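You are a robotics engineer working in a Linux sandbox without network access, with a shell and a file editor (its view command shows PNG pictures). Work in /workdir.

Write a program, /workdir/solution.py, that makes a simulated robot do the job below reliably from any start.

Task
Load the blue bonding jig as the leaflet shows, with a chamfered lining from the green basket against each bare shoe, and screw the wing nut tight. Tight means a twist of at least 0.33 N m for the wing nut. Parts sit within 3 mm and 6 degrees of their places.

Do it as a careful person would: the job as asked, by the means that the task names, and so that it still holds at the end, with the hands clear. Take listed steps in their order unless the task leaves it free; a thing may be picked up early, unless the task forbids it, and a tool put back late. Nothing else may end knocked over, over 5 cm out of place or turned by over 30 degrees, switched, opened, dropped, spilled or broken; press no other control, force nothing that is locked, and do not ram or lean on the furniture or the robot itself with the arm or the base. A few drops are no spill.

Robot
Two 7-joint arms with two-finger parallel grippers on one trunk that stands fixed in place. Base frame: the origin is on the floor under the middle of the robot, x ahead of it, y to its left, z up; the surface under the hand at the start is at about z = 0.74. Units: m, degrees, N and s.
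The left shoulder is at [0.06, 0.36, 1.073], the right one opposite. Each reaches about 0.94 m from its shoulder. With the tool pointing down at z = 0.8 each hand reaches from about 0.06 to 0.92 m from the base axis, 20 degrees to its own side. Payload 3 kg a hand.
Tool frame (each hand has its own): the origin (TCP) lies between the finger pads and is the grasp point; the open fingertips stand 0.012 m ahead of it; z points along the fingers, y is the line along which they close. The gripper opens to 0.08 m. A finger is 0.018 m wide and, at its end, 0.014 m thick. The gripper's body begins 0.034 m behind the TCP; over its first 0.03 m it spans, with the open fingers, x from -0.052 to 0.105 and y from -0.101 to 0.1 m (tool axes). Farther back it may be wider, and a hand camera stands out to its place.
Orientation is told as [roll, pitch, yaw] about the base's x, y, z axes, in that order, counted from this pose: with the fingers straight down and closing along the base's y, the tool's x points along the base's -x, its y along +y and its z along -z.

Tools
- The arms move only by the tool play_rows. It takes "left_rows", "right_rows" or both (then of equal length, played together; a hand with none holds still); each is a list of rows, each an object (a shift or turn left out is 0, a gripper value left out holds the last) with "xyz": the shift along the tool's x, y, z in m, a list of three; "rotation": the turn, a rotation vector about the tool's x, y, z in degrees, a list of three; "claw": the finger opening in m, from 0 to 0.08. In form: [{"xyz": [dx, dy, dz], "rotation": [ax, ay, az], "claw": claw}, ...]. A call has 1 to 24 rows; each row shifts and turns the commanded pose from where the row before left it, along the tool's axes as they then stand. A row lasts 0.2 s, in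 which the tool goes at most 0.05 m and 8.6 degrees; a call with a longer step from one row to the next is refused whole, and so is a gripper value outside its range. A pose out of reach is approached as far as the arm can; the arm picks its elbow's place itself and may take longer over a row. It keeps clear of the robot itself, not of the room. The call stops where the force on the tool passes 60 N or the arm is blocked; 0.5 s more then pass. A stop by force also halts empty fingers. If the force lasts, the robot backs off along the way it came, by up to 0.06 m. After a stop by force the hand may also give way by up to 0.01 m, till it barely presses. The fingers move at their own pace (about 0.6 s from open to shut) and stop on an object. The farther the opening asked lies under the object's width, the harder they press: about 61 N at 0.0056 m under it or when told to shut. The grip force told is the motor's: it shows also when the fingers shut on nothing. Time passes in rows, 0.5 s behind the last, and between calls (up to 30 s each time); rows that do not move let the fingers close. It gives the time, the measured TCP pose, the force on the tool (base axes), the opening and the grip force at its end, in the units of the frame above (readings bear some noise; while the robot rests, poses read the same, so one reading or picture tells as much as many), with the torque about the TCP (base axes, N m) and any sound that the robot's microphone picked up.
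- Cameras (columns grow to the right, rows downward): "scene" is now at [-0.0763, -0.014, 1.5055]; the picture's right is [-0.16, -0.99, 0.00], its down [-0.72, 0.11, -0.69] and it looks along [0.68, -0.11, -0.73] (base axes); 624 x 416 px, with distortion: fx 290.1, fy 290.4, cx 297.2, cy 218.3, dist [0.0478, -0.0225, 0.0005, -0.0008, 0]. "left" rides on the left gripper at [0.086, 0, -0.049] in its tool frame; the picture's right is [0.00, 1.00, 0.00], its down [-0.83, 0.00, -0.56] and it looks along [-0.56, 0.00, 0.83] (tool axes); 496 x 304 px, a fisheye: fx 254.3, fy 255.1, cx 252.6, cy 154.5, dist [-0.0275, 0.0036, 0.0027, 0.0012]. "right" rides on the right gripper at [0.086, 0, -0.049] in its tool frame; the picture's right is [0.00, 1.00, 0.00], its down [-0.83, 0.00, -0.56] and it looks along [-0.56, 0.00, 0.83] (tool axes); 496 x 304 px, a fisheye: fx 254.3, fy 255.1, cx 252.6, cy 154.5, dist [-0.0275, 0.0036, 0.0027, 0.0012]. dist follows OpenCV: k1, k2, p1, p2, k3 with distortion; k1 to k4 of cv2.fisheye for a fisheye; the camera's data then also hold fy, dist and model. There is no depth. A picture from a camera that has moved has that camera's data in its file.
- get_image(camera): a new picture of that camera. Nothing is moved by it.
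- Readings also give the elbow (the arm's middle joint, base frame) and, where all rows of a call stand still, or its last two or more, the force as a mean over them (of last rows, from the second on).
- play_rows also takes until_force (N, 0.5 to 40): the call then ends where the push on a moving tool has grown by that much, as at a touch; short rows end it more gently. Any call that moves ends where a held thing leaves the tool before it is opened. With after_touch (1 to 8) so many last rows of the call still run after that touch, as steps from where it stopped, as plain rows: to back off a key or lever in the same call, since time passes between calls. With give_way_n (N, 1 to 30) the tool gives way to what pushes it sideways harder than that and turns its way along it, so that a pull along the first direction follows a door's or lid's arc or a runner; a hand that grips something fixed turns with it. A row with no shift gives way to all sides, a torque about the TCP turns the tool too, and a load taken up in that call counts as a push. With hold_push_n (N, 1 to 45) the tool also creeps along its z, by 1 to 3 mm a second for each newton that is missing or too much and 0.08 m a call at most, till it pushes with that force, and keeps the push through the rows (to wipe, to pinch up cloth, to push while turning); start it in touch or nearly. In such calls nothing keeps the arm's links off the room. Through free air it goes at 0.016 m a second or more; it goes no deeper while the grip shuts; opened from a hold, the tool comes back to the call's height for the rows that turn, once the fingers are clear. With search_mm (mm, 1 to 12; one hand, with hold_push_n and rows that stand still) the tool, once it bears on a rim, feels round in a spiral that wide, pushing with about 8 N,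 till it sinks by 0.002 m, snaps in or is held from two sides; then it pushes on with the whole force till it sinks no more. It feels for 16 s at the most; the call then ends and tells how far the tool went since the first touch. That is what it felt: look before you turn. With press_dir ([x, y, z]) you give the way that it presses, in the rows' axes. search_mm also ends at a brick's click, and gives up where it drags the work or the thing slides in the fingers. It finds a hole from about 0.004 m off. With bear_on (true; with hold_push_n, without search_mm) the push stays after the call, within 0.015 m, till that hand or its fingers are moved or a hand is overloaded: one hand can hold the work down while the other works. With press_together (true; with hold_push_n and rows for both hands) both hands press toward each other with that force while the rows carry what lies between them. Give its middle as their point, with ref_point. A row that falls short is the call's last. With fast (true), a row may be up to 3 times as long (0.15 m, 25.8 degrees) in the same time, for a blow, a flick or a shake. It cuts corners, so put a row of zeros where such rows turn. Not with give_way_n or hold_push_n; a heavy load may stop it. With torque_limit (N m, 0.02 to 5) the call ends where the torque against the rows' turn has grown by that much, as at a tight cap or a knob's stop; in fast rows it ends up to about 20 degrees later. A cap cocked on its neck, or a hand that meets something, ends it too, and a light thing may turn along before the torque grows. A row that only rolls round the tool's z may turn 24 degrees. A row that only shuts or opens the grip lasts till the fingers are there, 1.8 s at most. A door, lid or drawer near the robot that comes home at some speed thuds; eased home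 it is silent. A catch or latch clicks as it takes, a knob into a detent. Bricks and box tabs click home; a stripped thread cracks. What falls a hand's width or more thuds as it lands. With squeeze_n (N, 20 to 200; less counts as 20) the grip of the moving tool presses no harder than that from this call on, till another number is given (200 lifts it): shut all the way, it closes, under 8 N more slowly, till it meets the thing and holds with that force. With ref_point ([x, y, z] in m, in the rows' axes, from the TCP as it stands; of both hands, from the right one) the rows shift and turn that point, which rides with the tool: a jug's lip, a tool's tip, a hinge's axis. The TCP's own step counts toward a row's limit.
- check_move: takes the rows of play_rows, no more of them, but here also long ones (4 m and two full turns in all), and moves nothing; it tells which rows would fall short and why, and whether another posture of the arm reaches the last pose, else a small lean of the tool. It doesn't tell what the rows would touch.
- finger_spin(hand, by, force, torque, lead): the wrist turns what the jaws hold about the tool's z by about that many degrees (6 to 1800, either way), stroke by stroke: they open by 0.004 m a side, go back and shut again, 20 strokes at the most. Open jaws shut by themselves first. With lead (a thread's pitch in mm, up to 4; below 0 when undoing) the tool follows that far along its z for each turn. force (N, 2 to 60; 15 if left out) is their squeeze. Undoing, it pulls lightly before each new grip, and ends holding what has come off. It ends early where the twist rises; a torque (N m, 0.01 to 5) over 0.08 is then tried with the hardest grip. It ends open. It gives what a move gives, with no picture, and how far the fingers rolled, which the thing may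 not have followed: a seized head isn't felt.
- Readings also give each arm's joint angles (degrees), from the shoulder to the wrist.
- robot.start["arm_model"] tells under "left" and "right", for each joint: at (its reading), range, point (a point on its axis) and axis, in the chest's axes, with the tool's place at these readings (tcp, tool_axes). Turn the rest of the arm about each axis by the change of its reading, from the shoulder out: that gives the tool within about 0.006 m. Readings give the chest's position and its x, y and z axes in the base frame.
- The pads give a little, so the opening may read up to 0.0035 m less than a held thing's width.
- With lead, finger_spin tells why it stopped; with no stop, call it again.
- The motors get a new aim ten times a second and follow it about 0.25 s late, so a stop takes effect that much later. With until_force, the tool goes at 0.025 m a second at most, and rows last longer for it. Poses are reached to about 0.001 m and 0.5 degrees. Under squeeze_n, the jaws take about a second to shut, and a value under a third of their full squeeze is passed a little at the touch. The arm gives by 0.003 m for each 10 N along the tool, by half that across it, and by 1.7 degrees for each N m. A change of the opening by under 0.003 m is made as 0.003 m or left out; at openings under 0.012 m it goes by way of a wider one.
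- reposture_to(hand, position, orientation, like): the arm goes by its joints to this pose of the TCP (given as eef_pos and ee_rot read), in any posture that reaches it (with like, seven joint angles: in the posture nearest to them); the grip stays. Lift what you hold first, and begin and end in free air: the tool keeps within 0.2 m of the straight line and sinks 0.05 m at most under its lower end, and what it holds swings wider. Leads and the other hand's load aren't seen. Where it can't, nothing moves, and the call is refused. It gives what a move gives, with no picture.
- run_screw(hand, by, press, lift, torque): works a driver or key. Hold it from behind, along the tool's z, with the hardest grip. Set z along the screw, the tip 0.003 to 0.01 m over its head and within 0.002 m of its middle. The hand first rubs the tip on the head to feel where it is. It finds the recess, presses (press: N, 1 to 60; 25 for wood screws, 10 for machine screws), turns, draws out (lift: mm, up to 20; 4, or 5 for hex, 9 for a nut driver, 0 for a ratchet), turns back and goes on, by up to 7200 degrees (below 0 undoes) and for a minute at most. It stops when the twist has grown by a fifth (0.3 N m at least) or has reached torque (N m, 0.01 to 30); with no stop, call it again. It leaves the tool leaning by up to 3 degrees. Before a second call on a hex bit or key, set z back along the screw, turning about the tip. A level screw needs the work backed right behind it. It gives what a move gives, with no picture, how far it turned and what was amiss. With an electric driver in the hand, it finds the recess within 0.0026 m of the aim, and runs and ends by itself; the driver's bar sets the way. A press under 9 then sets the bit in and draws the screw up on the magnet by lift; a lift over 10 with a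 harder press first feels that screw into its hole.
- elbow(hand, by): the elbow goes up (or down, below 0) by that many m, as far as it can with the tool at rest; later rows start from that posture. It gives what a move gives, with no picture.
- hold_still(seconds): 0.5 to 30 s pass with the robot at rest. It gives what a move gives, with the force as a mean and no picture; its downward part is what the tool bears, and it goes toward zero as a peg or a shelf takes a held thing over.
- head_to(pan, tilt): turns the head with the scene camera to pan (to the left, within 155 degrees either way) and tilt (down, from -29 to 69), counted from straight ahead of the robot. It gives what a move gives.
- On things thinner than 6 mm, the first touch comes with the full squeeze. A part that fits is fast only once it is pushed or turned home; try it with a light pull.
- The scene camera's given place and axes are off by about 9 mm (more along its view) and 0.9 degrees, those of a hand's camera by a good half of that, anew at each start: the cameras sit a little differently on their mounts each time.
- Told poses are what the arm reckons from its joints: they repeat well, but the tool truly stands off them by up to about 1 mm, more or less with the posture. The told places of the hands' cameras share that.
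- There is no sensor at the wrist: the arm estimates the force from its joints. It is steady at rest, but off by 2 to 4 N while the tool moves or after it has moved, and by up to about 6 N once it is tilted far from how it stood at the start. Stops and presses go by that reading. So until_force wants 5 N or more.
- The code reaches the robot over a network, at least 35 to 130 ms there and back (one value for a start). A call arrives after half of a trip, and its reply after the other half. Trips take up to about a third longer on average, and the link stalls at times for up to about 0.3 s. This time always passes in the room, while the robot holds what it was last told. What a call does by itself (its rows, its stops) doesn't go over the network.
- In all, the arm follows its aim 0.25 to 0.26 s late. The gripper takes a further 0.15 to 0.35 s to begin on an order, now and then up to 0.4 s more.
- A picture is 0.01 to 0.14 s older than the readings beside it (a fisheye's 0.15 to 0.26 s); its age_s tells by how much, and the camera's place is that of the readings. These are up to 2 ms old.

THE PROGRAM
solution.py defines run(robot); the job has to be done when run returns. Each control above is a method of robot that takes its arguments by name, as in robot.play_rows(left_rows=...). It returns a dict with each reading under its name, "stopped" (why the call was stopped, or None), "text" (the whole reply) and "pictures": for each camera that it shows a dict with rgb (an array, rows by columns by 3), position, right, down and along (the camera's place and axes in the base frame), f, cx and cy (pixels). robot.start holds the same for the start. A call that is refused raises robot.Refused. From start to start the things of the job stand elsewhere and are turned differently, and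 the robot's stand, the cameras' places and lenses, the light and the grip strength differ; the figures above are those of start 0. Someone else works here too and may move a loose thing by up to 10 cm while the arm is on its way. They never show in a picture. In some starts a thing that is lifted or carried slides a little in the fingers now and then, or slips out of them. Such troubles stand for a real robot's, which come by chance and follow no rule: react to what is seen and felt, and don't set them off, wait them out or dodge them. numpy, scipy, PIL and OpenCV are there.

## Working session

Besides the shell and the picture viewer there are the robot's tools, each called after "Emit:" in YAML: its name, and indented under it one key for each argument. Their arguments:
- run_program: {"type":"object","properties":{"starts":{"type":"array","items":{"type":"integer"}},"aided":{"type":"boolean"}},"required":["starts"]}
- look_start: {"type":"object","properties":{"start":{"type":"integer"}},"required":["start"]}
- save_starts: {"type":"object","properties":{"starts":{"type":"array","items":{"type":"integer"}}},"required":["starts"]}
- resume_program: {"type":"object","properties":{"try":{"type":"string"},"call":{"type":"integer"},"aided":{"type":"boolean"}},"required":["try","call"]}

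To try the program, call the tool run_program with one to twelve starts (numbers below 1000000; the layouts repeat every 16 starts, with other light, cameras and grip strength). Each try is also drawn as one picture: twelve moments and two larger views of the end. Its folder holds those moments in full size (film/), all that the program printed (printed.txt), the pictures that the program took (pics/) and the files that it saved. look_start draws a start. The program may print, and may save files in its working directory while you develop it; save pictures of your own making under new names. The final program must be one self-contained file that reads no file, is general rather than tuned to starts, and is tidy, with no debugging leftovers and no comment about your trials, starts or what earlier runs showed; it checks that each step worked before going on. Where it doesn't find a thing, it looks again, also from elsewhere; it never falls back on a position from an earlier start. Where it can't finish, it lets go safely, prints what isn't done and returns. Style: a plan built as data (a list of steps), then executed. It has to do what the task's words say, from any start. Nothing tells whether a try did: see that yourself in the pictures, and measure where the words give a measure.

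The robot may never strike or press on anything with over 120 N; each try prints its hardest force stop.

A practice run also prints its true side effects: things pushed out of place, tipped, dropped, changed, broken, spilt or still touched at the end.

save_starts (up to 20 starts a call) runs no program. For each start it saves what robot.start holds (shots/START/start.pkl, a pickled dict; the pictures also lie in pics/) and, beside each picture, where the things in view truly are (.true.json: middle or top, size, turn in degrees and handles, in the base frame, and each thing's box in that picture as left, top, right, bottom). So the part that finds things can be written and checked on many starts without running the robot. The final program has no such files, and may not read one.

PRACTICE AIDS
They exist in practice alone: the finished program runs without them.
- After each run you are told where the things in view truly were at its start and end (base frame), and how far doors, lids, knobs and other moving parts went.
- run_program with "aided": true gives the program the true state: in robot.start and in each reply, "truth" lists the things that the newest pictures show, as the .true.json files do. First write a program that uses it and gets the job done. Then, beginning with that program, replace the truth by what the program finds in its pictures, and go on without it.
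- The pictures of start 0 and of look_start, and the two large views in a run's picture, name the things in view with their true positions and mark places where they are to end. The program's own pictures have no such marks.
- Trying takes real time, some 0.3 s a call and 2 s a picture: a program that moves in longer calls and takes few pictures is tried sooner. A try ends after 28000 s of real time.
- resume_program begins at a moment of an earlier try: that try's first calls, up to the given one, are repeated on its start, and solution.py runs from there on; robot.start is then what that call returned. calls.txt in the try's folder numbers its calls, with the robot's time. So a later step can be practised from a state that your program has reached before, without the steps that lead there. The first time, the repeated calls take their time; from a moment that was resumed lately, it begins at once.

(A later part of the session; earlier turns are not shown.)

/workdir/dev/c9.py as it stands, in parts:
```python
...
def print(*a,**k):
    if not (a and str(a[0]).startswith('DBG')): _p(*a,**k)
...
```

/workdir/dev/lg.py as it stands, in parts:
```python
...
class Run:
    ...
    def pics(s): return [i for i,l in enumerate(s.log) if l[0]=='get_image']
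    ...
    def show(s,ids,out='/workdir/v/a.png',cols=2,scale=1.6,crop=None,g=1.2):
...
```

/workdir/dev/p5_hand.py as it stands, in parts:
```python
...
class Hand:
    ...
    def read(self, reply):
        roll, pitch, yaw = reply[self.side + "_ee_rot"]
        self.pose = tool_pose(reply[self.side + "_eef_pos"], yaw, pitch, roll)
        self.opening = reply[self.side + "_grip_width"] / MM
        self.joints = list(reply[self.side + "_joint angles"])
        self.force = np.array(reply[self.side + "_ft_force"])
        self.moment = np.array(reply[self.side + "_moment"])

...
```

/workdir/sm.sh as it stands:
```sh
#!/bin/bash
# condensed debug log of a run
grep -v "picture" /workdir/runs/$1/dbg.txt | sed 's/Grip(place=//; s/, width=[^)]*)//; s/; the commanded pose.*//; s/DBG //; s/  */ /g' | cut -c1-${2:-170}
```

Emit:
run_program:
  starts: [39,40,41,42,43,44,45,46,47,48]

```text
start 39: the program ran to its end; ended at 722 s after 377 calls; force stops 0; side effects: none; picture: runs/030_start39/film.png
truly, at the start (base frame, m): clamp ring middle [0.817, -0.136, 0.739], turned 133.0 degrees; spreader cone middle [0.751, 0.139, 0.745], turned -49.0 degrees; chamfered lining middle [0.457, 0.086, 0.745], turned 48.0 degrees; bare clutch shoe middle [0.62, -0.201, 0.742], turned 69.0 degrees; chamfered lining middle [0.482, 0.137, 0.745], turned 55.0 degrees; bare clutch shoe middle [0.683, -0.172, 0.742], turned 49.0 degrees; chamfered lining middle [0.522, 0.175, 0.745], turned 62.0 degrees; bare clutch shoe middle [0.69, -0.278, 0.742], turned -175.0 degrees; thick washer middle [0.524, -0.101, 0.746], turned 155.0 degrees; wing nut middle [0.752, 0.002, 0.743], turned 146.0 degrees; washer rest middle [0.524, -0.101, 0.738], turned -25.0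 degrees; green basket middle [0.487, 0.135, 0.77], turned 54.0 degrees; red-taped bundle middle [0.893, -0.268, 0.742], turned 125.0 degrees
truly, at the end (base frame, m): clamp ring middle [0.646, -0.017, 0.753], turned 151.0 degrees; spreader cone middle [0.645, -0.017, 0.766], turned -168.0 degrees; chamfered lining middle [0.633, 0.028, 0.756], turned 106.0 degrees; bare clutch shoe middle [0.637, 0.014, 0.756], turned 106.0 degrees; chamfered lining middle [0.692, -0.029, 0.756], turned -15.0 degrees; bare clutch shoe middle [0.677, -0.025, 0.756], turned -14.0 degrees; chamfered lining middle [0.613, -0.05, 0.756], turned -134.0 degrees; bare clutch shoe middle [0.624, -0.04, 0.756], turned -134.0 degrees; thick washer middle [0.645, -0.017, 0.781], turned 96.0 degrees; wing nut middle [0.646, -0.017, 0.794], turned 2.0 degrees; door lever middle [0.576, 0.78, 1.013], turned to -0.0 degrees (shut 0.0, open 40.0); door middle [0.367, 0.979, 0.991], turned to 0.0 degrees (shut 0.0, open 100.0)
truly, parts that move: door lever turns from 0 (shut) to 40 (open) degrees: -0 at the start, -0 to -0 on the way, -0 at the end; door turns from 0 (shut) to 100 (open) degrees: 0 at the start, 0 to 0 on the way, 0 at the end; brown mailer left inner wall turns from 90 (shut) to 0 (open) degrees: 0 at the start, 0 to 0 on the way, 0 at the end; brown mailer left wall top turns from 90 (shut) to 0 (open) degrees: 0 at the start, 0 to 0 on the way, 0 at the end; brown mailer left front ear turns from 90 (shut) to 0 (open) degrees: -0 at the start, -0 to -0 on the way, -0 at the end
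Trouble: the right arm was held up: stopped in row 4 (right hand): the held thing left the tool; the commanded pose is now the measured one.
Trouble: the fingers met something at the wing nut.
ALL DONE

start 40: the program ran to its end; ended at 794 s after 425 calls; force stops 0; side effects: none; picture: runs/030_start40/film.png
truly, at the start (base frame, m): clamp ring middle [0.798, -0.065, 0.75], turned 128.0 degrees; spreader cone middle [0.657, 0.085, 0.756], turned 135.0 degrees; chamfered lining middle [0.435, 0.091, 0.756], turned 40.0 degrees; bare clutch shoe middle [0.592, -0.189, 0.753], turned 94.0 degrees; chamfered lining middle [0.466, 0.137, 0.756], turned 47.0 degrees; bare clutch shoe middle [0.781, -0.218, 0.753], turned -46.0 degrees; chamfered lining middle [0.512, 0.169, 0.756], turned 54.0 degrees; bare clutch shoe middle [0.669, -0.246, 0.753], turned -101.0 degrees; thick washer middle [0.516, -0.065, 0.757], turned 131.0 degrees; wing nut middle [0.731, 0.041, 0.755], turned 124.0 degrees; washer rest middle [0.516, -0.065, 0.749], turned -49.0 degrees; green basket middle [0.471, 0.135, 0.781], turned 46.0 degrees; leaflet middle [0.8, 0.264, 0.876], turned -38.0 degrees
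truly, at the end (base frame, m): clamp ring middle [0.623, -0.034, 0.764], turned -98.0 degrees; spreader cone middle [0.622, -0.034, 0.777], turned 103.0 degrees; chamfered lining middle [0.589, -0.067, 0.767], turned -136.0 degrees; bare clutch shoe middle [0.615, -0.002, 0.767], turned 104.0 degrees; chamfered lining middle [0.611, 0.011, 0.767], turned 105.0 degrees; bare clutch shoe middle [0.654, -0.043, 0.767], turned -17.0 degrees; chamfered lining middle [0.668, -0.047, 0.767], turned -17.0 degrees; bare clutch shoe middle [0.599, -0.056, 0.767], turned -136.0 degrees; thick washer middle [0.622, -0.035, 0.792], turned 132.0 degrees; wing nut middle [0.622, -0.034, 0.806], turned -179.0 degrees; door lever middle [0.59, 0.765, 1.024], turned to -0.0 degrees (shut 0.0, open 40.0); door middle [0.391, 0.974, 1.002], turned to 0.0 degrees (shut 0.0, open 100.0)
truly, parts that move: door lever turns from 0 (shut) to 40 (open) degrees: -0 at the start, -0 to -0 on the way, -0 at the end; door turns from 0 (shut) to 100 (open) degrees: 0 at the start, 0 to 0 on the way, 0 at the end; brown mailer left inner wall turns from 90 (shut) to 0 (open) degrees: 0 at the start, 0 to 0 on the way, 0 at the end; brown mailer left wall top turns from 90 (shut) to 0 (open) degrees: 0 at the start, 0 to 0 on the way, 0 at the end; brown mailer left outer wall turns from 90 (shut) to 0 (open) degrees: 0 at the start, 0 to 0 on the way, 0 at the end; brown mailer left back ear turns from 90 (shut) to 0 (open) degrees: 0 at the start, 0 to 0 on the way, 0 at the end
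Trouble: the right arm was held up: stopped in row 6 (right hand): the held thing left the tool; the commanded pose is now the measured one.
Trouble: the clamp ring is not where it was seen.
Trouble: the clamp ring has moved.
Trouble: the clamp ring is not where it was seen.
Trouble: the clamp ring is not seen in the fingers.
ALL DONE

start 41: the program ran to its end; ended at 477 s after 265 calls; force stops 0; side effects: none; picture: runs/030_start41/film.png
truly, at the start (base frame, m): clamp ring middle [0.625, -0.583, 0.745], turned 74.0 degrees; spreader cone middle [0.666, -0.336, 0.751], turned -5.0 degrees; chamfered lining middle [0.487, -0.189, 0.751], turned 0.0 degrees; bare clutch shoe middle [0.377, -0.491, 0.748], turned 173.0 degrees; chamfered lining middle [0.541, -0.173, 0.751], turned 7.0 degrees; bare clutch shoe middle [0.474, -0.528, 0.748], turned -84.0 degrees; chamfered lining middle [0.596, -0.177, 0.751], turned 14.0 degrees; bare clutch shoe middle [0.447, -0.622, 0.748], turned -43.0 degrees; thick washer middle [0.41, -0.39, 0.752], turned 112.0 degrees; wing nut middle [0.663, -0.467, 0.749], turned -176.0 degrees; washer rest middle [0.41, -0.39, 0.744], turned -68.0 degrees; green basket middle [0.543, -0.178, 0.776], turned 6.0 degrees; red-taped bundle middle [0.549, -0.737, 0.748], turned -97.0 degrees
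truly, at the end (base frame, m): clamp ring middle [0.53, -0.389, 0.759], turned 94.0 degrees; spreader cone middle [0.53, -0.388, 0.772], turned -76.0 degrees; chamfered lining middle [0.482, -0.392, 0.762], turned -175.0 degrees; bare clutch shoe middle [0.498, -0.391, 0.762], turned -175.0 degrees; chamfered lining middle [0.549, -0.346, 0.762], turned 66.0 degrees; bare clutch shoe middle [0.549, -0.416, 0.762], turned -55.0 degrees; chamfered lining middle [0.558, -0.427, 0.762], turned -54.0 degrees; bare clutch shoe middle [0.543, -0.359, 0.762], turned 65.0 degrees; thick washer middle [0.531, -0.388, 0.787], turned 39.0 degrees; wing nut middle [0.53, -0.388, 0.8], turned -45.0 degrees; red-taped bundle middle [0.549, -0.737, 0.748], turned -97.0 degrees; brown mailer left inner wall middle [0.515, -0.844, 0.739], turned to 0.0 degrees (shut 90.0, open 0.0); washer rest middle [0.41, -0.39, 0.744], turned -68.0 degrees; brown mailer left front ear middle [0.435, -0.919, 0.739], turned to -0.0 degrees (shut 90.0, open 0.0)
truly, parts that move: brown mailer left inner wall turns from 90 (shut) to 0 (open) degrees: 0 at the start, 0 to 0 on the way, 0 at the end; brown mailer left front ear turns from 90 (shut) to 0 (open) degrees: -0 at the start, -0 to -0 on the way, -0 at the end; brown mailer left wall top turns from 90 (shut) to 0 (open) degrees: 0 at the start, 0 to 0 on the way, 0 at the end; brown mailer left outer wall turns from 90 (shut) to 0 (open) degrees: 0 at the start, 0 to 0 on the way, 0 at the end; brown mailer left back ear turns from 90 (shut) to 0 (open) degrees: 0 at the start, 0 to 0 on the way, 0 at the end; brown mailer left lid wing turns from 90 (shut) to 0 (open) degrees: 0 at the start, 0 to 0 on the way, 0 at the end
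ALL DONE

start 42: the program ran to its end; ended at 670 s after 346 calls; force stops 0; side effects: none; picture: runs/030_start42/film.png
truly, at the start (base frame, m): clamp ring middle [0.836, 0.004, 0.754], turned 121.0 degrees; spreader cone middle [0.695, 0.203, 0.761], turned 85.0 degrees; chamfered lining middle [0.472, 0.215, 0.76], turned 39.0 degrees; bare clutch shoe middle [0.531, 0.042, 0.757], turned 138.0 degrees; chamfered lining middle [0.504, 0.261, 0.76], turned 46.0 degrees; bare clutch shoe middle [0.683, -0.037, 0.757], turned -51.0 degrees; chamfered lining middle [0.55, 0.293, 0.76], turned 53.0 degrees; bare clutch shoe middle [0.753, -0.162, 0.757], turned 33.0 degrees; thick washer middle [0.567, -0.012, 0.761], turned 126.0 degrees; wing nut middle [0.768, 0.114, 0.759], turned -40.0 degrees; green basket middle [0.508, 0.259, 0.785], turned 45.0 degrees; washer rest middle [0.567, -0.012, 0.753], turned -54.0 degrees; leaflet middle [0.89, 0.301, 0.88], turned -50.0 degrees
truly, at the end (base frame, m): clamp ring middle [0.656, 0.1, 0.768], turned 93.0 degrees; spreader cone middle [0.657, 0.1, 0.781], turned 70.0 degrees; chamfered lining middle [0.623, 0.066, 0.771], turned -133.0 degrees; bare clutch shoe middle [0.647, 0.132, 0.771], turned 107.0 degrees; chamfered lining middle [0.642, 0.145, 0.771], turned 107.0 degrees; bare clutch shoe middle [0.688, 0.093, 0.771], turned -13.0 degrees; chamfered lining middle [0.702, 0.09, 0.771], turned -12.0 degrees; bare clutch shoe middle [0.634, 0.076, 0.771], turned -133.0 degrees; thick washer middle [0.656, 0.099, 0.796], turned 128.0 degrees; wing nut middle [0.656, 0.1, 0.809], turned 4.0 degrees; door lever middle [0.577, 0.896, 1.028], turned to -0.0 degrees (shut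 0.0, open 40.0); door middle [0.367, 1.093, 1.006], turned to 0.0 degrees (shut 0.0, open 100.0)
truly, parts that move: door lever turns from 0 (shut) to 40 (open) degrees: -0 at the start, -0 to -0 on the way, -0 at the end; door turns from 0 (shut) to 100 (open) degrees: 0 at the start, 0 to 0 on the way, 0 at the end; brown mailer left inner wall turns from 90 (shut) to 0 (open) degrees: 0 at the start, 0 to 0 on the way, 0 at the end; brown mailer left wall top turns from 90 (shut) to 0 (open) degrees: 0 at the start, 0 to 0 on the way, 0 at the end; brown mailer left outer wall turns from 90 (shut) to 0 (open) degrees: 0 at the start, 0 to 0 on the way, 0 at the end; brown mailer left front ear turns from 90 (shut) to 0 (open) degrees: -0 at the start, -0 to -0 on the way, -0 at the end; brown mailer front wall turns from 90 (shut) to 0 (open) degrees: 0 at the start, 0 to 0 on the way, 0 at the end; brown mailer left back ear turns from 90 (shut) to 0 (open) degrees: 0 at the start, 0 to 0 on the way, 0 at the end
ALL DONE

start 43: the program ran to its end; ended at 1343 s after 571 calls; force stops 0; side effects: none; picture: runs/030_start43/film.png
truly, at the start (base frame, m): clamp ring middle [0.775, -0.111, 0.738], turned 28.0 degrees; spreader cone middle [0.656, 0.119, 0.744], turned -133.0 degrees; chamfered lining middle [0.382, 0.129, 0.744], turned 30.0 degrees; bare clutch shoe middle [0.594, -0.13, 0.741], turned 67.0 degrees; chamfered lining middle [0.42, 0.17, 0.744], turned 37.0 degrees; bare clutch shoe middle [0.667, -0.199, 0.741], turned 37.0 degrees; chamfered lining middle [0.471, 0.194, 0.744], turned 44.0 degrees; bare clutch shoe middle [0.689, -0.339, 0.741], turned -129.0 degrees; thick washer middle [0.444, -0.034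, 0.745], turned 160.0 degrees; wing nut middle [0.664, -0.065, 0.742], turned 30.0 degrees; green basket middle [0.425, 0.167, 0.769], turned 36.0 degrees; washer rest middle [0.444, -0.034, 0.737], turned -20.0 degrees; red-taped bundle middle [0.793, -0.265, 0.741], turned 117.0 degrees
truly, at the end (base frame, m): clamp ring middle [0.583, 0.018, 0.752], turned 6.0 degrees; spreader cone middle [0.582, 0.018, 0.765], turned -64.0 degrees; chamfered lining middle [0.545, -0.012, 0.755], turned -144.0 degrees; bare clutch shoe middle [0.578, 0.05, 0.755], turned 99.0 degrees; chamfered lining middle [0.577, 0.065, 0.755], turned 97.0 degrees; bare clutch shoe middle [0.557, -0.003, 0.755], turned -141.0 degrees; chamfered lining middle [0.627, 0.001, 0.755], turned -20.0 degrees; bare clutch shoe middle [0.613, 0.006, 0.755], turned -21.0 degrees; thick washer middle [0.583, 0.017, 0.78], turned 108.0 degrees; wing nut middle [0.704, -0.103, 0.739], turned -41.0 degrees; door lever middle [0.622, 0.816, 1.012], turned to -0.0 degrees (shut 0.0, open 40.0); door middle [0.442, 1.042, 0.99], turned to 0.0 degrees (shut 0.0, open 100.0)
truly, parts that move: door lever turns from 0 (shut) to 40 (open) degrees: -0 at the start, -0 to -0 on the way, -0 at the end; door turns from 0 (shut) to 100 (open) degrees: 0 at the start, 0 to 0 on the way, 0 at the end; brown mailer left inner wall turns from 90 (shut) to 0 (open) degrees: 0 at the start, 0 to 0 on the way, 0 at the end; brown mailer left wall top turns from 90 (shut) to 0 (open) degrees: 0 at the start, 0 to 0 on the way, 0 at the end; brown mailer left front ear turns from 90 (shut) to 0 (open) degrees: -0 at the start, -0 to -0 on the way, -0 at the end; brown mailer left outer wall turns from 90 (shut) to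 0 (open) degrees: 0 at the start, 0 to 0 on the way, 0 at the end; brown mailer left back ear turns from 90 (shut) to 0 (open) degrees: 0 at the start, 0 to 0 on the way, 0 at the end; brown mailer left lid wing turns from 90 (shut) to 0 (open) degrees: 0 at the start, 0 to 0 on the way, 0 at the end
Trouble: the shoe is not seen in the fingers.
Trouble: the right arm was held up: stopped in row 7 (right hand): the held thing left the tool; the commanded pose is now the measured one.
Trouble: the right arm was held up: stopped in row 6 (right hand): the held thing left the tool; the commanded pose is now the measured one.
Trouble: the wing nut has moved.
Trouble: no hand can bring the wing nut to its seat.
Trouble: no hand can bring the wing nut to its seat.
Trouble: no hand can bring the wing nut to its seat.
Trouble: no hand can bring the wing nut to its seat.
Trouble: the grip missed the wing nut.
Trouble: the grip missed the wing nut.
Trouble: the grip missed the wing nut.
Trouble: the grip missed the wing nut.
NOT DONE start the wing nut on its thread

start 44: the program ran to its end; ended at 560 s after 311 calls; force stops 0; side effects: none; picture: runs/030_start44/film.png
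truly, at the start (base frame, m): clamp ring middle [0.849, -0.159, 0.747], turned 142.0 degrees; spreader cone middle [0.823, 0.045, 0.753], turned 136.0 degrees; chamfered lining middle [0.486, 0.118, 0.753], turned 23.0 degrees; bare clutch shoe middle [0.679, -0.168, 0.75], turned 91.0 degrees; chamfered lining middle [0.53, 0.153, 0.753], turned 30.0 degrees; bare clutch shoe middle [0.658, -0.273, 0.75], turned 21.0 degrees; chamfered lining middle [0.583, 0.171, 0.753], turned 37.0 degrees; bare clutch shoe middle [0.772, -0.363, 0.75], turned 130.0 degrees; thick washer middle [0.542, -0.077, 0.754], turned 156.0 degrees; wing nut middle [0.799, -0.052, 0.751], turned -91.0 degrees; green basket middle [0.534, 0.15, 0.778], turned 29.0 degrees; washer rest middle [0.542, -0.077, 0.746], turned -24.0 degrees; leaflet middle [0.91, 0.191, 0.873], turned -47.0 degrees; red-taped bundle middle [0.871, -0.315, 0.75], turned -62.0 degrees
truly, at the end (base frame, m): clamp ring middle [0.655, -0.042, 0.761], turned 123.0 degrees; spreader cone middle [0.655, -0.041, 0.774], turned 26.0 degrees; chamfered lining middle [0.699, -0.057, 0.764], turned -20.0 degrees; bare clutch shoe middle [0.65, -0.009, 0.764], turned 100.0 degrees; chamfered lining middle [0.646, 0.005, 0.764], turned 101.0 degrees; bare clutch shoe middle [0.685, -0.053, 0.764], turned -20.0 degrees; chamfered lining middle [0.618, -0.071, 0.764], turned -143.0 degrees; bare clutch shoe middle [0.631, -0.062, 0.764], turned -140.0 degrees; thick washer middle [0.655, -0.042, 0.789], turned -120.0 degrees; wing nut middle [0.655, -0.041, 0.802], turned 7.0 degrees; door middle [0.491, 0.98, 0.999], turned to 0.0 degrees (shut 0.0, open 100.0); door lever middle [0.675, 0.758, 1.021], turned to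 -0.0 degrees (shut 0.0, open 40.0)
truly, parts that move: door turns from 0 (shut) to 100 (open) degrees: 0 at the start, 0 to 0 on the way, 0 at the end; door lever turns from 0 (shut) to 40 (open) degrees: -0 at the start, -0 to -0 on the way, -0 at the end; brown mailer left inner wall turns from 90 (shut) to 0 (open) degrees: 0 at the start, 0 to 0 on the way, 0 at the end; brown mailer left wall top turns from 90 (shut) to 0 (open) degrees: 0 at the start, 0 to 0 on the way, 0 at the end; brown mailer left back ear turns from 90 (shut) to 0 (open) degrees: 0 at the start, 0 to 0 on the way, 0 at the end; brown mailer left front ear turns from 90 (shut) to 0 (open) degrees: -0 at the start, -0 to -0 on the way, -0 at the end; brown mailer left outer wall turns from 90 (shut) to 0 (open) degrees: 0 at the start, 0 to 0 on the way, 0 at the end
ALL DONE

start 45: the program ran to its end; ended at 561 s after 300 calls; force stops 0; side effects: none; picture: runs/030_start45/film.png
truly, at the start (base frame, m): clamp ring middle [0.836, -0.003, 0.752], turned -117.0 degrees; spreader cone middle [0.659, 0.195, 0.759], turned 93.0 degrees; chamfered lining middle [0.39, 0.173, 0.758], turned 41.0 degrees; bare clutch shoe middle [0.649, -0.043, 0.755], turned 115.0 degrees; chamfered lining middle [0.42, 0.22, 0.758], turned 48.0 degrees; bare clutch shoe middle [0.698, -0.119, 0.755], turned -42.0 degrees; chamfered lining middle [0.465, 0.254, 0.758], turned 55.0 degrees; bare clutch shoe middle [0.766, -0.158, 0.755], turned -41.0 degrees; thick washer middle [0.496, 0.045, 0.759], turned 129.0 degrees; wing nut middle [0.735, 0.136, 0.757], turned 8.0 degrees; washer rest middle [0.496, 0.045, 0.751], turned -51.0 degrees; green basket middle [0.425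, 0.218, 0.783], turned 47.0 degrees; leaflet middle [0.928, 0.28, 0.878], turned -45.0 degrees
truly, at the end (base frame, m): clamp ring middle [0.635, 0.078, 0.766], turned -171.0 degrees; spreader cone middle [0.636, 0.078, 0.779], turned 81.0 degrees; chamfered lining middle [0.604, 0.042, 0.769], turned -132.0 degrees; bare clutch shoe middle [0.626, 0.109, 0.769], turned 108.0 degrees; chamfered lining middle [0.622, 0.124, 0.769], turned 107.0 degrees; bare clutch shoe middle [0.613, 0.054, 0.769], turned -132.0 degrees; chamfered lining middle [0.682, 0.067, 0.769], turned -14.0 degrees; bare clutch shoe middle [0.667, 0.071, 0.769], turned -12.0 degrees; thick washer middle [0.635, 0.077, 0.794], turned -109.0 degrees; wing nut middle [0.635, 0.078, 0.808], turned 17.0 degrees; door lever middle [0.545, 0.872, 1.026], turned to -0.0 degrees (shut 0.0, open 40.0); door middle [0.332, 1.067, 1.004], turned to 0.0 degrees (shut 0.0, open 100.0)
truly, parts that move: door lever turns from 0 (shut) to 40 (open) degrees: -0 at the start, -0 to -0 on the way, -0 at the end; door turns from 0 (shut) to 100 (open) degrees: 0 at the start, 0 to 0 on the way, 0 at the end; brown mailer left inner wall turns from 90 (shut) to 0 (open) degrees: 0 at the start, 0 to 0 on the way, 0 at the end; brown mailer left wall top turns from 90 (shut) to 0 (open) degrees: 0 at the start, 0 to 0 on the way, 0 at the end; brown mailer left outer wall turns from 90 (shut) to 0 (open) degrees: 0 at the start, 0 to 0 on the way, 0 at the end; brown mailer left front ear turns from 90 (shut) to 0 (open) degrees: -0 at the start, -0 to -0 on the way, -0 at the end; brown mailer left back ear turns from 90 (shut) to 0 (open) degrees: 0 at the start, 0 to 0 on the way, 0 at the end
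Trouble: the right arm was held up: stopped in row 5 (right hand): the held thing left the tool; the commanded pose is now the measured one.
ALL DONE

start 46: the program ran to its end; ended at 519 s after 286 calls; force stops 0; side effects: none; picture: runs/030_start46/film.png
truly, at the start (base frame, m): clamp ring middle [0.592, -0.239, 0.749], turned -45.0 degrees; spreader cone middle [0.617, 0.044, 0.755], turned 65.0 degrees; chamfered lining middle [0.444, 0.215, 0.755], turned -5.0 degrees; bare clutch shoe middle [0.424, -0.167, 0.752], turned -89.0 degrees; chamfered lining middle [0.499, 0.226, 0.755], turned 2.0 degrees; bare clutch shoe middle [0.349, -0.213, 0.752], turned -1.0 degrees; chamfered lining middle [0.554, 0.217, 0.755], turned 9.0 degrees; bare clutch shoe middle [0.437, -0.274, 0.752], turned 135.0 degrees; thick washer middle [0.371, -0.075, 0.756], turned 96.0 degrees; wing nut middle [0.64, -0.086, 0.753], turned -50.0 degrees; green basket middle [0.5, 0.221, 0.78], turned 1.0 degrees; blue-taped bundle middle [0.591, -0.421, 0.752], turned -101.0 degrees; red-taped bundle middle [0.471, -0.367, 0.752], turned 77.0 degrees; leaflet middle [0.811, 0.084, 0.874], turned -94.0 degrees; brown mailer left lid wing middle [0.602, -0.548, 0.743], turned to 0.0 degrees (shut 90.0, open 0.0); washer rest middle [0.371, -0.075, 0.748], turned -84.0 degrees
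truly, at the end (base frame, m): clamp ring middle [0.489, -0.015, 0.763], turned -16.0 degrees; spreader cone middle [0.49, -0.014, 0.776], turned 49.0 degrees; chamfered lining middle [0.442, -0.014, 0.765], turned 177.0 degrees; bare clutch shoe middle [0.505, -0.043, 0.766], turned -61.0 degrees; chamfered lining middle [0.515, 0.025, 0.765], turned 59.0 degrees; bare clutch shoe middle [0.506, 0.013, 0.766], turned 59.0 degrees; chamfered lining middle [0.512, -0.055, 0.765], turned -61.0 degrees; bare clutch shoe middle [0.458, -0.014, 0.766], turned 179.0 degrees; thick washer middle [0.489, -0.015, 0.791], turned 95.0 degrees; wing nut middle [0.49, -0.015, 0.804], turned -170.0 degrees; brown mailer front wall middle [0.336, -0.651, 0.743], turned to 0.0 degrees (shut 90.0, open 0.0); brown mailer right front ear middle [0.335, -0.77, 0.743], turned to -0.0 degrees (shut 90.0, open 0.0); brown mailer middle [0.424, -0.653, 0.743], turned -91.0 degrees; brown mailer left front ear middle [0.34, -0.532, 0.743], turned to -0.0 degrees (shut 90.0, open 0.0); brown mailer right outer wall middle [0.421, -0.778, 0.743], turned to 0.0 degrees (shut 90.0, open 0.0); brown mailer left outer wall middle [0.426, -0.528, 0.743], turned to 0.0 degrees (shut 90.0, open 0.0)
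truly, parts that move: brown mailer left lid wing turns from 90 (shut) to 0 (open) degrees: 0 at the start, 0 to 0 on the way, 0 at the end; brown mailer front wall turns from 90 (shut) to 0 (open) degrees: 0 at the start, 0 to 0 on the way, 0 at the end; brown mailer left front ear turns from 90 (shut) to 0 (open) degrees: -0 at the start, -0 to -0 on the way, -0 at the end; brown mailer right outer wall turns from 90 (shut) to 0 (open) degrees: 0 at the start, 0 to 0 on the way, 0 at the end; brown mailer left outer wall turns from 90 (shut) to 0 (open) degrees: 0 at the start, 0 to 0 on the way, 0 at the end; brown mailer left wall top turns from 90 (shut) to 0 (open) degrees: 0 at the start, 0 to 0 on the way, 0 at the end; brown mailer right front ear turns from 90 (shut) to 0 (open) degrees: -0 at the start, -0 to -0 on the way, -0 at the end; brown mailer left inner wall turns from 90 (shut) to 0 (open) degrees: 0 at the start, 0 to 0 on the way, 0 at the end
ALL DONE

start 47: the program ran to its end; ended at 578 s after 306 calls; force stops 0; side effects: none; picture: runs/030_start47/film.png
truly, at the start (base frame, m): clamp ring middle [0.882, -0.055, 0.748], turned -66.0 degrees; spreader cone middle [0.727, 0.146, 0.754], turned 80.0 degrees; chamfered lining middle [0.454, 0.135, 0.754], turned 36.0 degrees; bare clutch shoe middle [0.707, -0.081, 0.751], turned -76.0 degrees; chamfered lining middle [0.489, 0.179, 0.754], turned 43.0 degrees; bare clutch shoe middle [0.629, -0.148, 0.751], turned 58.0 degrees; chamfered lining middle [0.537, 0.208, 0.754], turned 50.0 degrees; bare clutch shoe middle [0.776, -0.202, 0.751], turned -154.0 degrees; thick washer middle [0.548, -0.069, 0.755], turned 144.0 degrees; wing nut middle [0.792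, 0.054, 0.752], turned -76.0 degrees; green basket middle [0.493, 0.176, 0.779], turned 42.0 degrees; leaflet middle [0.822, 0.319, 0.874], turned -41.0 degrees; washer rest middle [0.548, -0.069, 0.747], turned -36.0 degrees; red-taped bundle middle [0.901, -0.238, 0.761], turned -58.0 degrees
truly, at the end (base frame, m): clamp ring middle [0.665, 0.022, 0.762], turned -125.0 degrees; spreader cone middle [0.664, 0.022, 0.775], turned 64.0 degrees; chamfered lining middle [0.711, 0.008, 0.765], turned -16.0 degrees; bare clutch shoe middle [0.696, 0.013, 0.765], turned -15.0 degrees; chamfered lining middle [0.653, 0.068, 0.765], turned 104.0 degrees; bare clutch shoe middle [0.657, 0.054, 0.765], turned 104.0 degrees; chamfered lining middle [0.63, -0.011, 0.765], turned -136.0 degrees; bare clutch shoe middle [0.642, 0.0, 0.765], turned -135.0 degrees; thick washer middle [0.664, 0.022, 0.79], turned 97.0 degrees; wing nut middle [0.665, 0.022, 0.803], turned 2.0 degrees; door lever middle [0.627, 0.821, 1.022], turned to -0.0 degrees (shut 0.0, open 40.0); door middle [0.426, 1.028, 1.0], turned to 0.0 degrees (shut 0.0, open 100.0)
truly, parts that move: door lever turns from 0 (shut) to 40 (open) degrees: -0 at the start, -0 to -0 on the way, -0 at the end; door turns from 0 (shut) to 100 (open) degrees: 0 at the start, 0 to 0 on the way, 0 at the end; brown mailer left inner wall turns from 90 (shut) to 0 (open) degrees: 0 at the start, 0 to 0 on the way, 0 at the end; brown mailer left wall top turns from 90 (shut) to 0 (open) degrees: 0 at the start, 0 to 0 on the way, 0 at the end; brown mailer left outer wall turns from 90 (shut) to 0 (open) degrees: 0 at the start, 0 to 0 on the way, 0 at the end; brown mailer left back ear turns from 90 (shut) to 0 (open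) degrees: 0 at the start, 0 to 0 on the way, 0 at the end
ALL DONE

start 48: the program ran to its end; ended at 492 s after 277 calls; force stops 0; side effects: none; picture: runs/030_start48/film.png
truly, at the start (base frame, m): clamp ring middle [0.894, -0.17, 0.747], turned -131.0 degrees; spreader cone middle [0.707, 0.011, 0.754], turned -70.0 degrees; chamfered lining middle [0.475, 0.066, 0.753], turned 30.0 degrees; bare clutch shoe middle [0.585, -0.26, 0.75], turned 168.0 degrees; chamfered lining middle [0.514, 0.107, 0.753], turned 37.0 degrees; bare clutch shoe middle [0.658, -0.307, 0.75], turned -68.0 degrees; chamfered lining middle [0.565, 0.13, 0.753], turned 44.0 degrees; bare clutch shoe middle [0.756, -0.259, 0.75], turned -137.0 degrees; thick washer middle [0.52, -0.146, 0.754], turned 112.0 degrees; wing nut middle [0.769, -0.09, 0.751], turned 95.0 degrees; washer rest middle [0.52, -0.146, 0.746], turned -68.0 degrees; green basket middle [0.518, 0.103, 0.778], turned 36.0 degrees; leaflet middle [0.934, 0.132, 0.873], turned -46.0 degrees
truly, at the end (base frame, m): clamp ring middle [0.653, -0.083, 0.761], turned -162.0 degrees; spreader cone middle [0.653, -0.083, 0.774], turned -88.0 degrees; chamfered lining middle [0.697, -0.098, 0.764], turned -21.0 degrees; bare clutch shoe middle [0.646, -0.051, 0.764], turned 102.0 degrees; chamfered lining middle [0.642, -0.037, 0.764], turned 102.0 degrees; bare clutch shoe middle [0.683, -0.092, 0.764], turned -17.0 degrees; chamfered lining middle [0.618, -0.115, 0.764], turned -138.0 degrees; bare clutch shoe middle [0.629, -0.105, 0.764], turned -138.0 degrees; thick washer middle [0.652, -0.084, 0.789], turned 108.0 degrees; wing nut middle [0.652, -0.083, 0.802], turned -94.0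 degrees; door middle [0.443, 0.93, 0.999], turned to 0.0 degrees (shut 0.0, open 100.0); door lever middle [0.637, 0.717, 1.021], turned to -0.0 degrees (shut 0.0, open 40.0)
truly, parts that move: door turns from 0 (shut) to 100 (open) degrees: 0 at the start, 0 to 0 on the way, 0 at the end; door lever turns from 0 (shut) to 40 (open) degrees: -0 at the start, -0 to -0 on the way, -0 at the end; brown mailer left inner wall turns from 90 (shut) to 0 (open) degrees: 0 at the start, 0 to 0 on the way, 0 at the end; brown mailer left wall top turns from 90 (shut) to 0 (open) degrees: 0 at the start, 0 to 0 on the way, 0 at the end; brown mailer left outer wall turns from 90 (shut) to 0 (open) degrees: 0 at the start, 0 to 0 on the way, 0 at the end; brown mailer left back ear turns from 90 (shut) to 0 (open) degrees: 0 at the start, 0 to 0 on the way, 0 at the end
ALL DONE
```

```bash
cd /workdir && for d in runs/0{1,2,3}*; do [ -f $d/dbg.txt ] && ! grep -q DROP $d/dbg.txt && awk -v d=$d '/== step/{s=$3} /stopped:.*held thing left/{printf "%s step %s\n", d, s}' $d/dbg.txt; done; ./sm.sh 030_start39 140 | awk '/== step 11/{p=1} p' | head -34; echo; ./sm.sh 030_start40 140 | awk '/== step 5/{p=1} /== step 6/{p=0} p' | head -90
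```

```text
runs/019_start21 step 2
runs/020_start18 step 4
runs/020_start21 step 2
runs/021_start21 step 4
runs/021_start23 step 2
runs/021_start24 step 2
runs/021_start24 step 3
runs/021_start31 step 2
runs/021_start31 step 3
runs/022_start24 step 
runs/022_start24 step 
runs/022_start31 step 
runs/028_start23 step 3
runs/030_start39 step 6
runs/030_start40 step 5
runs/030_start43 step 5
runs/030_start43 step 11
runs/030_start45 step 2
== step 11 start the wing nut on its thread call 254 cpu 115
choose 8.3 right [0. 4. 8.] 58 lean 0 0 0 0
again wing nut 1.54 [-2.17 1.22 0.04 -0. 0. 0.25]
close 0.72 360 [ 0.96 -0.06 0.06 -0. -0. -0.03]
 [263] stopped: stopped in row 11 (right hand): the force on the tool changed by as much as was asked
grasp off [ 0.27 0.15 -6.33 -0.1 0. 0.07] 6.329781771753473
Trouble: the fingers met something at the wing nut.
fallen 1.55 [752. 3. 743.] 3; 1.53 [752. 3. 743.] 1; 1.19 [752. 3. 743.] 3;
choose 7.3 right [19. 0. 15.] 18 lean 0 0 0 0
again wing nut 1.68 [ 0.35 0. 0.08 0. -0. -0.6 ]
close 0.82 429 [ 0.1 0.35 0.08 -0. -0. -1.07]
grasp off [ 0.27 0.25 -0.27 -0.2 0.2 0.17] 0.0
width 3.5
held 0.7 336 [-0.29 -0.13 0.13 0.38 -0.66 -0.08]
held 0.7 336 [-0.62 -0.1 0.5 0.44 -0.61 -0.17]
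fallen 1.61 [ 752. -137. 743.] 1; 1.53 [ 752. -137. 743.] 1; 1.17 [ 752. -137. 743.] 1;
choose 1.0 right [0. 0. 3.] 36 lean 0 0 0 0
again wing nut 1.68 [-0.45 -0.19 0.08 0. -0. 0.16]
close 0.81 394 [ 0.08 -0.35 0.02 0. -0. -0.11]
grasp off [ 0.23 -0.1 -0.33 -0.4 -0. 0.06] 0.0
width 20.2
held 0.77 315 [ 0.23 -0.23 0.44 -0.39 0.5 -0.07]
held 0.72 319 [-0.56 -0.18 0.99 -0.23 0.31 0.31]
line up [-0.04 0.28 0.04 -0.08 -0.12 0.26] [ 0.18 0.23 -0. -0.48 0.8 0.2 ]
 [309] stopped: stopped in row 6 (right hand): the force on the tool changed by as much as was asked
lowered 7.0 10.052667364134349 [ 0.5 -0.5 -1.5]
nut started 8.952667364134358 None [-3.6 -6. 1.7] [ 0.29 0.04 -0.03]
seated wing nut 0.82 [-0.09 0.72 -0.46 1.1 0.99 0.33] 0.6936856818294032 1.5212591906109918
== step 12 screw the wing nut tight call 315 cpu 130
stroke 9.0 179 [ 0.5 2.2 -0.6] [ 0.1 0.03 -0.08] 20.0
stroke 8.2 180 [1. 3. 0.] [ 0.13 0.15 -0.02] 20.0
stroke 7.5 180 [ 2.3 3.4 -1.8] [0.02 0.24 0.02] 20.0
stroke 6.7 180 [ 0.6 2.6 -1.5] [ 0.11 0.23 -0.01] 20.0
stroke 6.0 180 [2. 3.3 0.1] [ 0.02 0.2 -0.04] 20.0

== step 5 lay the clamp ring round the shoes call 74 cpu 28
choose 2.4 right [ 0. 57.6 4.5] 24 lean 0 0 0 0
again clamp ring 1.38 [ 0.63 0.87 -0.64 0. -0. -0. ]
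close 0.68 1168 [ 0.39 -0.27 -0.63 0. -0. -0. ]
grasp off [-0.39 -0.68 0.24 0.1 0. -0. ] 0.0
width 5.6
 [83] stopped: stopped in row 6 (right hand): the held thing left the tool
Trouble: the right arm was held up: stopped in row 6 (right hand): the held thing left the tool
fallen 1.19 [777. -66. 750.] 1;
choose 2.7 right [ 0. 57.6 4.5] 24 lean 0 0 0 0
again clamp ring 0.82 [ 0.36 1.52 -0.29 -0. 0. -0. ]
fallen 1.27 [777. -66. 750.] 0;
choose 2.6 right [ 0. 57.6 4.5] 24 lean 0 0 0 0
again clamp ring 0.84 [ 0.59 1.29 -0.25 0. 0. -0. ]
fallen 1.29 [777. -66. 750.] 0;
choose 2.6 right [ 0. 57.6 4.5] 24 lean 0 0 0 0
again clamp ring 0.88 [ 0.82 1.31 -0.04 0. 0. 0. ]
fallen 1.27 [777. -66. 749.] 1;
choose 2.6 right [ 0. 57.6 4.5] 24 lean 0 0 0 0
again clamp ring 0.88 [ 1.06 1.6 -0.2 -0. 0. -0. ]
fallen 1.28 [777. -65. 750.] 1;
choose 2.7 right [ 0. 57.6 4.5] 24 lean 0 0 0 0
again clamp ring 0.85 [ 0.89 0.22 -0.18 0. -0. -0. ]
Trouble: the clamp ring is not where it was seen.
fallen 1.29 [777. -66. 750.] 0;
choose 3.0 right [ 0. 57.6 4.5] 24 lean 0 0 0 0
again clamp ring 1.1 [-0.26 -1.43 0.15 0. 0. -0. ]
close 0.33 1188 [-0.57 -0.72 0.21 0. 0. 0. ]
Trouble: the clamp ring has moved.
fallen 1.18 [778. -64. 749.] 0;
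choose 3.3 right [ 0. 57.6 4.5] 24 lean 0 0 0 0
again clamp ring 0.78 [-0.14 -1.76 0.04 0. 0. 0. ]
fallen 1.17 [778. -63. 749.] 0;
choose 3.3 right [ 0. 57.6 4.5] 24 lean 0 0 0 0
again clamp ring 0.77 [-0.45 -2.8 0.19 0. 0. 0. ]
fallen 1.17 [778. -65. 750.] 0;
choose 3.2 right [ 0. 57.6 4.5] 24 lean 0 0 0 0
again clamp ring 0.84 [-0.01 -1.38 0.1 0. 0. 0. ]
fallen 1.22 [778. -65. 750.] 1;
choose 3.2 right [ 0. 57.6 4.5] 24 lean 0 0 0 0
again clamp ring 0.82 [ 0.72 -1.43 -0.06 -0. 0. 0. ]
fallen 1.28 [777. -65. 750.] 2;
choose 3.2 right [ 0. 57.6 4.5] 24 lean 0 0 0 0
again clamp ring 0.81 [ 0.79 -1.08 -0.13 0. 0. 0. ]
Trouble: the clamp ring is not where it was seen.
fallen 1.28 [777. -65. 751.] 1;
choose 3.4 right [ 0. 57.6 4.5] 24 lean 0 0 0 0
again clamp ring 1.14 [ 0.63 -0.1 -0.29 0. 0. -0. ]
close 0.41 1181 [-0.59 -0.76 -0.32 0. 0. -0. ]
grasp off [-0.09 -0.08 -0.25 -0.1 0.2 0.2 ] 0.0
width 5.7
held 0.22 825 [ 0.02 -0.72 0.12 -0.6 1.53 -0.11]
held 0.39 999 [ 0.08 -0.89 3.83 1.85 6.46 -0.34]
Trouble: the clamp ring is not seen in the fingers.
held 0.25 814 [-0. -0.21 0.03 -0.91 0.96 0.01]
held 0.34 931 [-1.31 0.12 0.53 5.1 17.4 0.42]
fallen 1.64 [ 742. -184. 749.] 0;
choose 2.3 right [ 0. 57.6 4.5] 24 lean 0 0 0 0
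again clamp ring 1.48 [ 0.01 0.1 -0.52 0. 0. -0. ]
close 0.75 1167 [ 0.13 0.65 -0.25 -0. 0. -0. ]
grasp off [ 0.62 -0.13 -0.53 0. -0.1 0.05] 0.0
width 5.4
held 0.26 767 [ 0.03 -0.08 -0.15 0.26 0.25 0.15]
held 0.83 948 [-0.93 0.38 5.71 -1.03 -0.12 0.32]
line up [-0.34 0.58 -0.56 -0.03 0.05 -0.04] [-0.54 -0.22 0. -0.93 -0.21 0.39]
lowered 10.70625 10.815166707522694 [ 0.3 0.1 -0.1]
seated clamp ring 0.79 [-0.04 -0.5 -0.03 -0.05 -0.32 -0. ] 0.4995299564957995 0.32749813084752927
```

```bash
cd /workdir/dev && cat c9.py | head -8; awk '/== step 5/{p=1} /== step 6/{p=0} p' ../runs/030_start40/dbg.txt | grep -B1 -E "again|close|held " | grep picture | tr -d '\n'; python - <<'E'
exec(open('c9.py').read().split("r=Run(")[0])
r=Run('030_start40')
ids=[i for i in r.pics() if 74<i<100]
print(ids)
r.show([76,78]+ids[4:6],cols=2,scale=1.8)
E
sed -n '/^def colours/,$p' p4_find.py
```

```text
from lg import *
import builtins
_p=builtins.print
def print(*a,**k):
    if not (a and str(a[0]).startswith('DBG')): _p(*a,**k)
import dv; dv.print=print
r=Run('020_start21'); j=r.job(8); b=j.bench
part=b.known(LININGS)[0]; seats=b.free_seats(LININGS,ROUND_THE_JIG)
   [76] picture   [78] picture   [94] picture   [102] picture   [110] picture   [118] picture   [126] picture   [137] picture   [139] picture   [150] picture   [159] picture   [168] picture   [177] picture   [186] picture   [198] picture   [200] picture   [208] picture   [211] picture   [224] picture   [226] picture   [234] picture[76, 78, 88, 90, 92, 94, 96, 98]
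def colours(view, shape, pose, others):
    """The tints of a thing in a view, and those of the ground close round it."""
    eye, cloud = view.pose[:3, 3], carry(pose, shape.cloud)
    floor = cloud[:, 2].min() - MM
    shadow = (eye + (cloud - eye) * ((floor - eye[2]) / (cloud[:, 2:] - eye[2])))[:, :2]
    low, high = shadow.min(0) - 6 * MM, shadow.max(0) + 6 * MM
    points = np.stack(np.meshgrid(*np.linspace(low, high, 45).T, floor), -1).reshape(-1, 3)
    points = points[view.shows(view.project(points)) & in_sight(points, eye, view.fingers)]
    covered = ~in_sight(points, eye, [(shape, pose)])
    if min(covered.sum(), (~covered).sum()) < 10:
        return np.zeros((2, 3))
    seen = tints(view.sample(view.project(points)), view.neutral())
    return np.array([np.median(seen[covered], 0), np.median(seen[~covered], 0)])


def about(point, motion):
    """A motion given in the base's axes, made about a point."""
    return shift(*point) @ motion @ shift(*-np.asarray(point))


def refine_in_all(views, shape, pose, others, spread, reaches):
    """Fit one thing in several views; spread is its freedom in the base's axes. Returns its pose and the matches."""
    middle = carry(pose, shape.middle)
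    moved = lambda x: about(middle, nudge(x)) @ pose
    x, matches = fit_edges(lambda x: [(view, view.pose, shape, moved(x), [*others, *view.fingers]) for view in views],
                           spread, reaches)
    return moved(x), matches


def refine(view, shape, pose, others, spread, reaches=(3, 2, 1.5)):
    pose, (match,) = refine_in_all([view], shape, pose, others, spread, reaches)
    return pose, match


def spot_jig(view, guess, others, quarters):
    """The support for the jig's pose as one view has it, and that pose."""
    found = []
    for quarter in quarters:
        poses = [guess @ shift(z=z * MM) @ turn(z=quarter + a) for z in range(-24, 25, 8) for a in (-3, 0, 3)]
        pose = best_shift(view, JIG, poses, grid(24, 24, 0, step=2), others + view.fingers, blur=2)[1]
        pose, match = refine(view, JIG, pose, others, [10, 10, 10, 2, 2, 3], (6, 4, 3, 2))
        found.append((match.support(), pose))
    return max(found, key=lambda f: f[0])


def calibrate(views, spotted):
    """From the jig spotted in several views and from the fingers: the camera's mount and the jig's pose."""
    seen = [inv(view.pose) @ pose for view, pose in zip(views, spotted)]

    def solve(anchor):
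        gaps = lambda x: np.r_[anchor(nudge(x[:6])), np.ravel([
            as_six(inv(spotted[0] @ nudge(x[6:])) @ view.told @ nudge(x[:6]) @ pose) * [1, 1, 1, 2, 2, 2]
            for view, pose in zip(views, seen)])]
        x = least_squares(gaps, np.zeros(12), loss="soft_l1", f_scale=0.5).x
        return nudge(x[:6]), spotted[0] @ nudge(x[6:])

    rough = solve(lambda mount: as_six(mount) / [20, 20, 30, 4, 4, 4])[0]
    x = fit_edges(lambda x: [(view, view.told @ rough, FINGER, view.tool @ nudge(x) @ inv(view.tool) @ finger, [])
                             for view in views for _, finger in view.fingers], [1, 1, 2, 0.4, 0.4, 1], (8, 6, 4, 3, 2, 1.5))[0]
    camera = inv(views[0].tool) @ views[0].told
    return solve(lambda mount: as_six(camera @ mount @ inv(camera @ rough) @ nudge(x)) * [4, 4, 4, 1.5, 1.5, 4])
```

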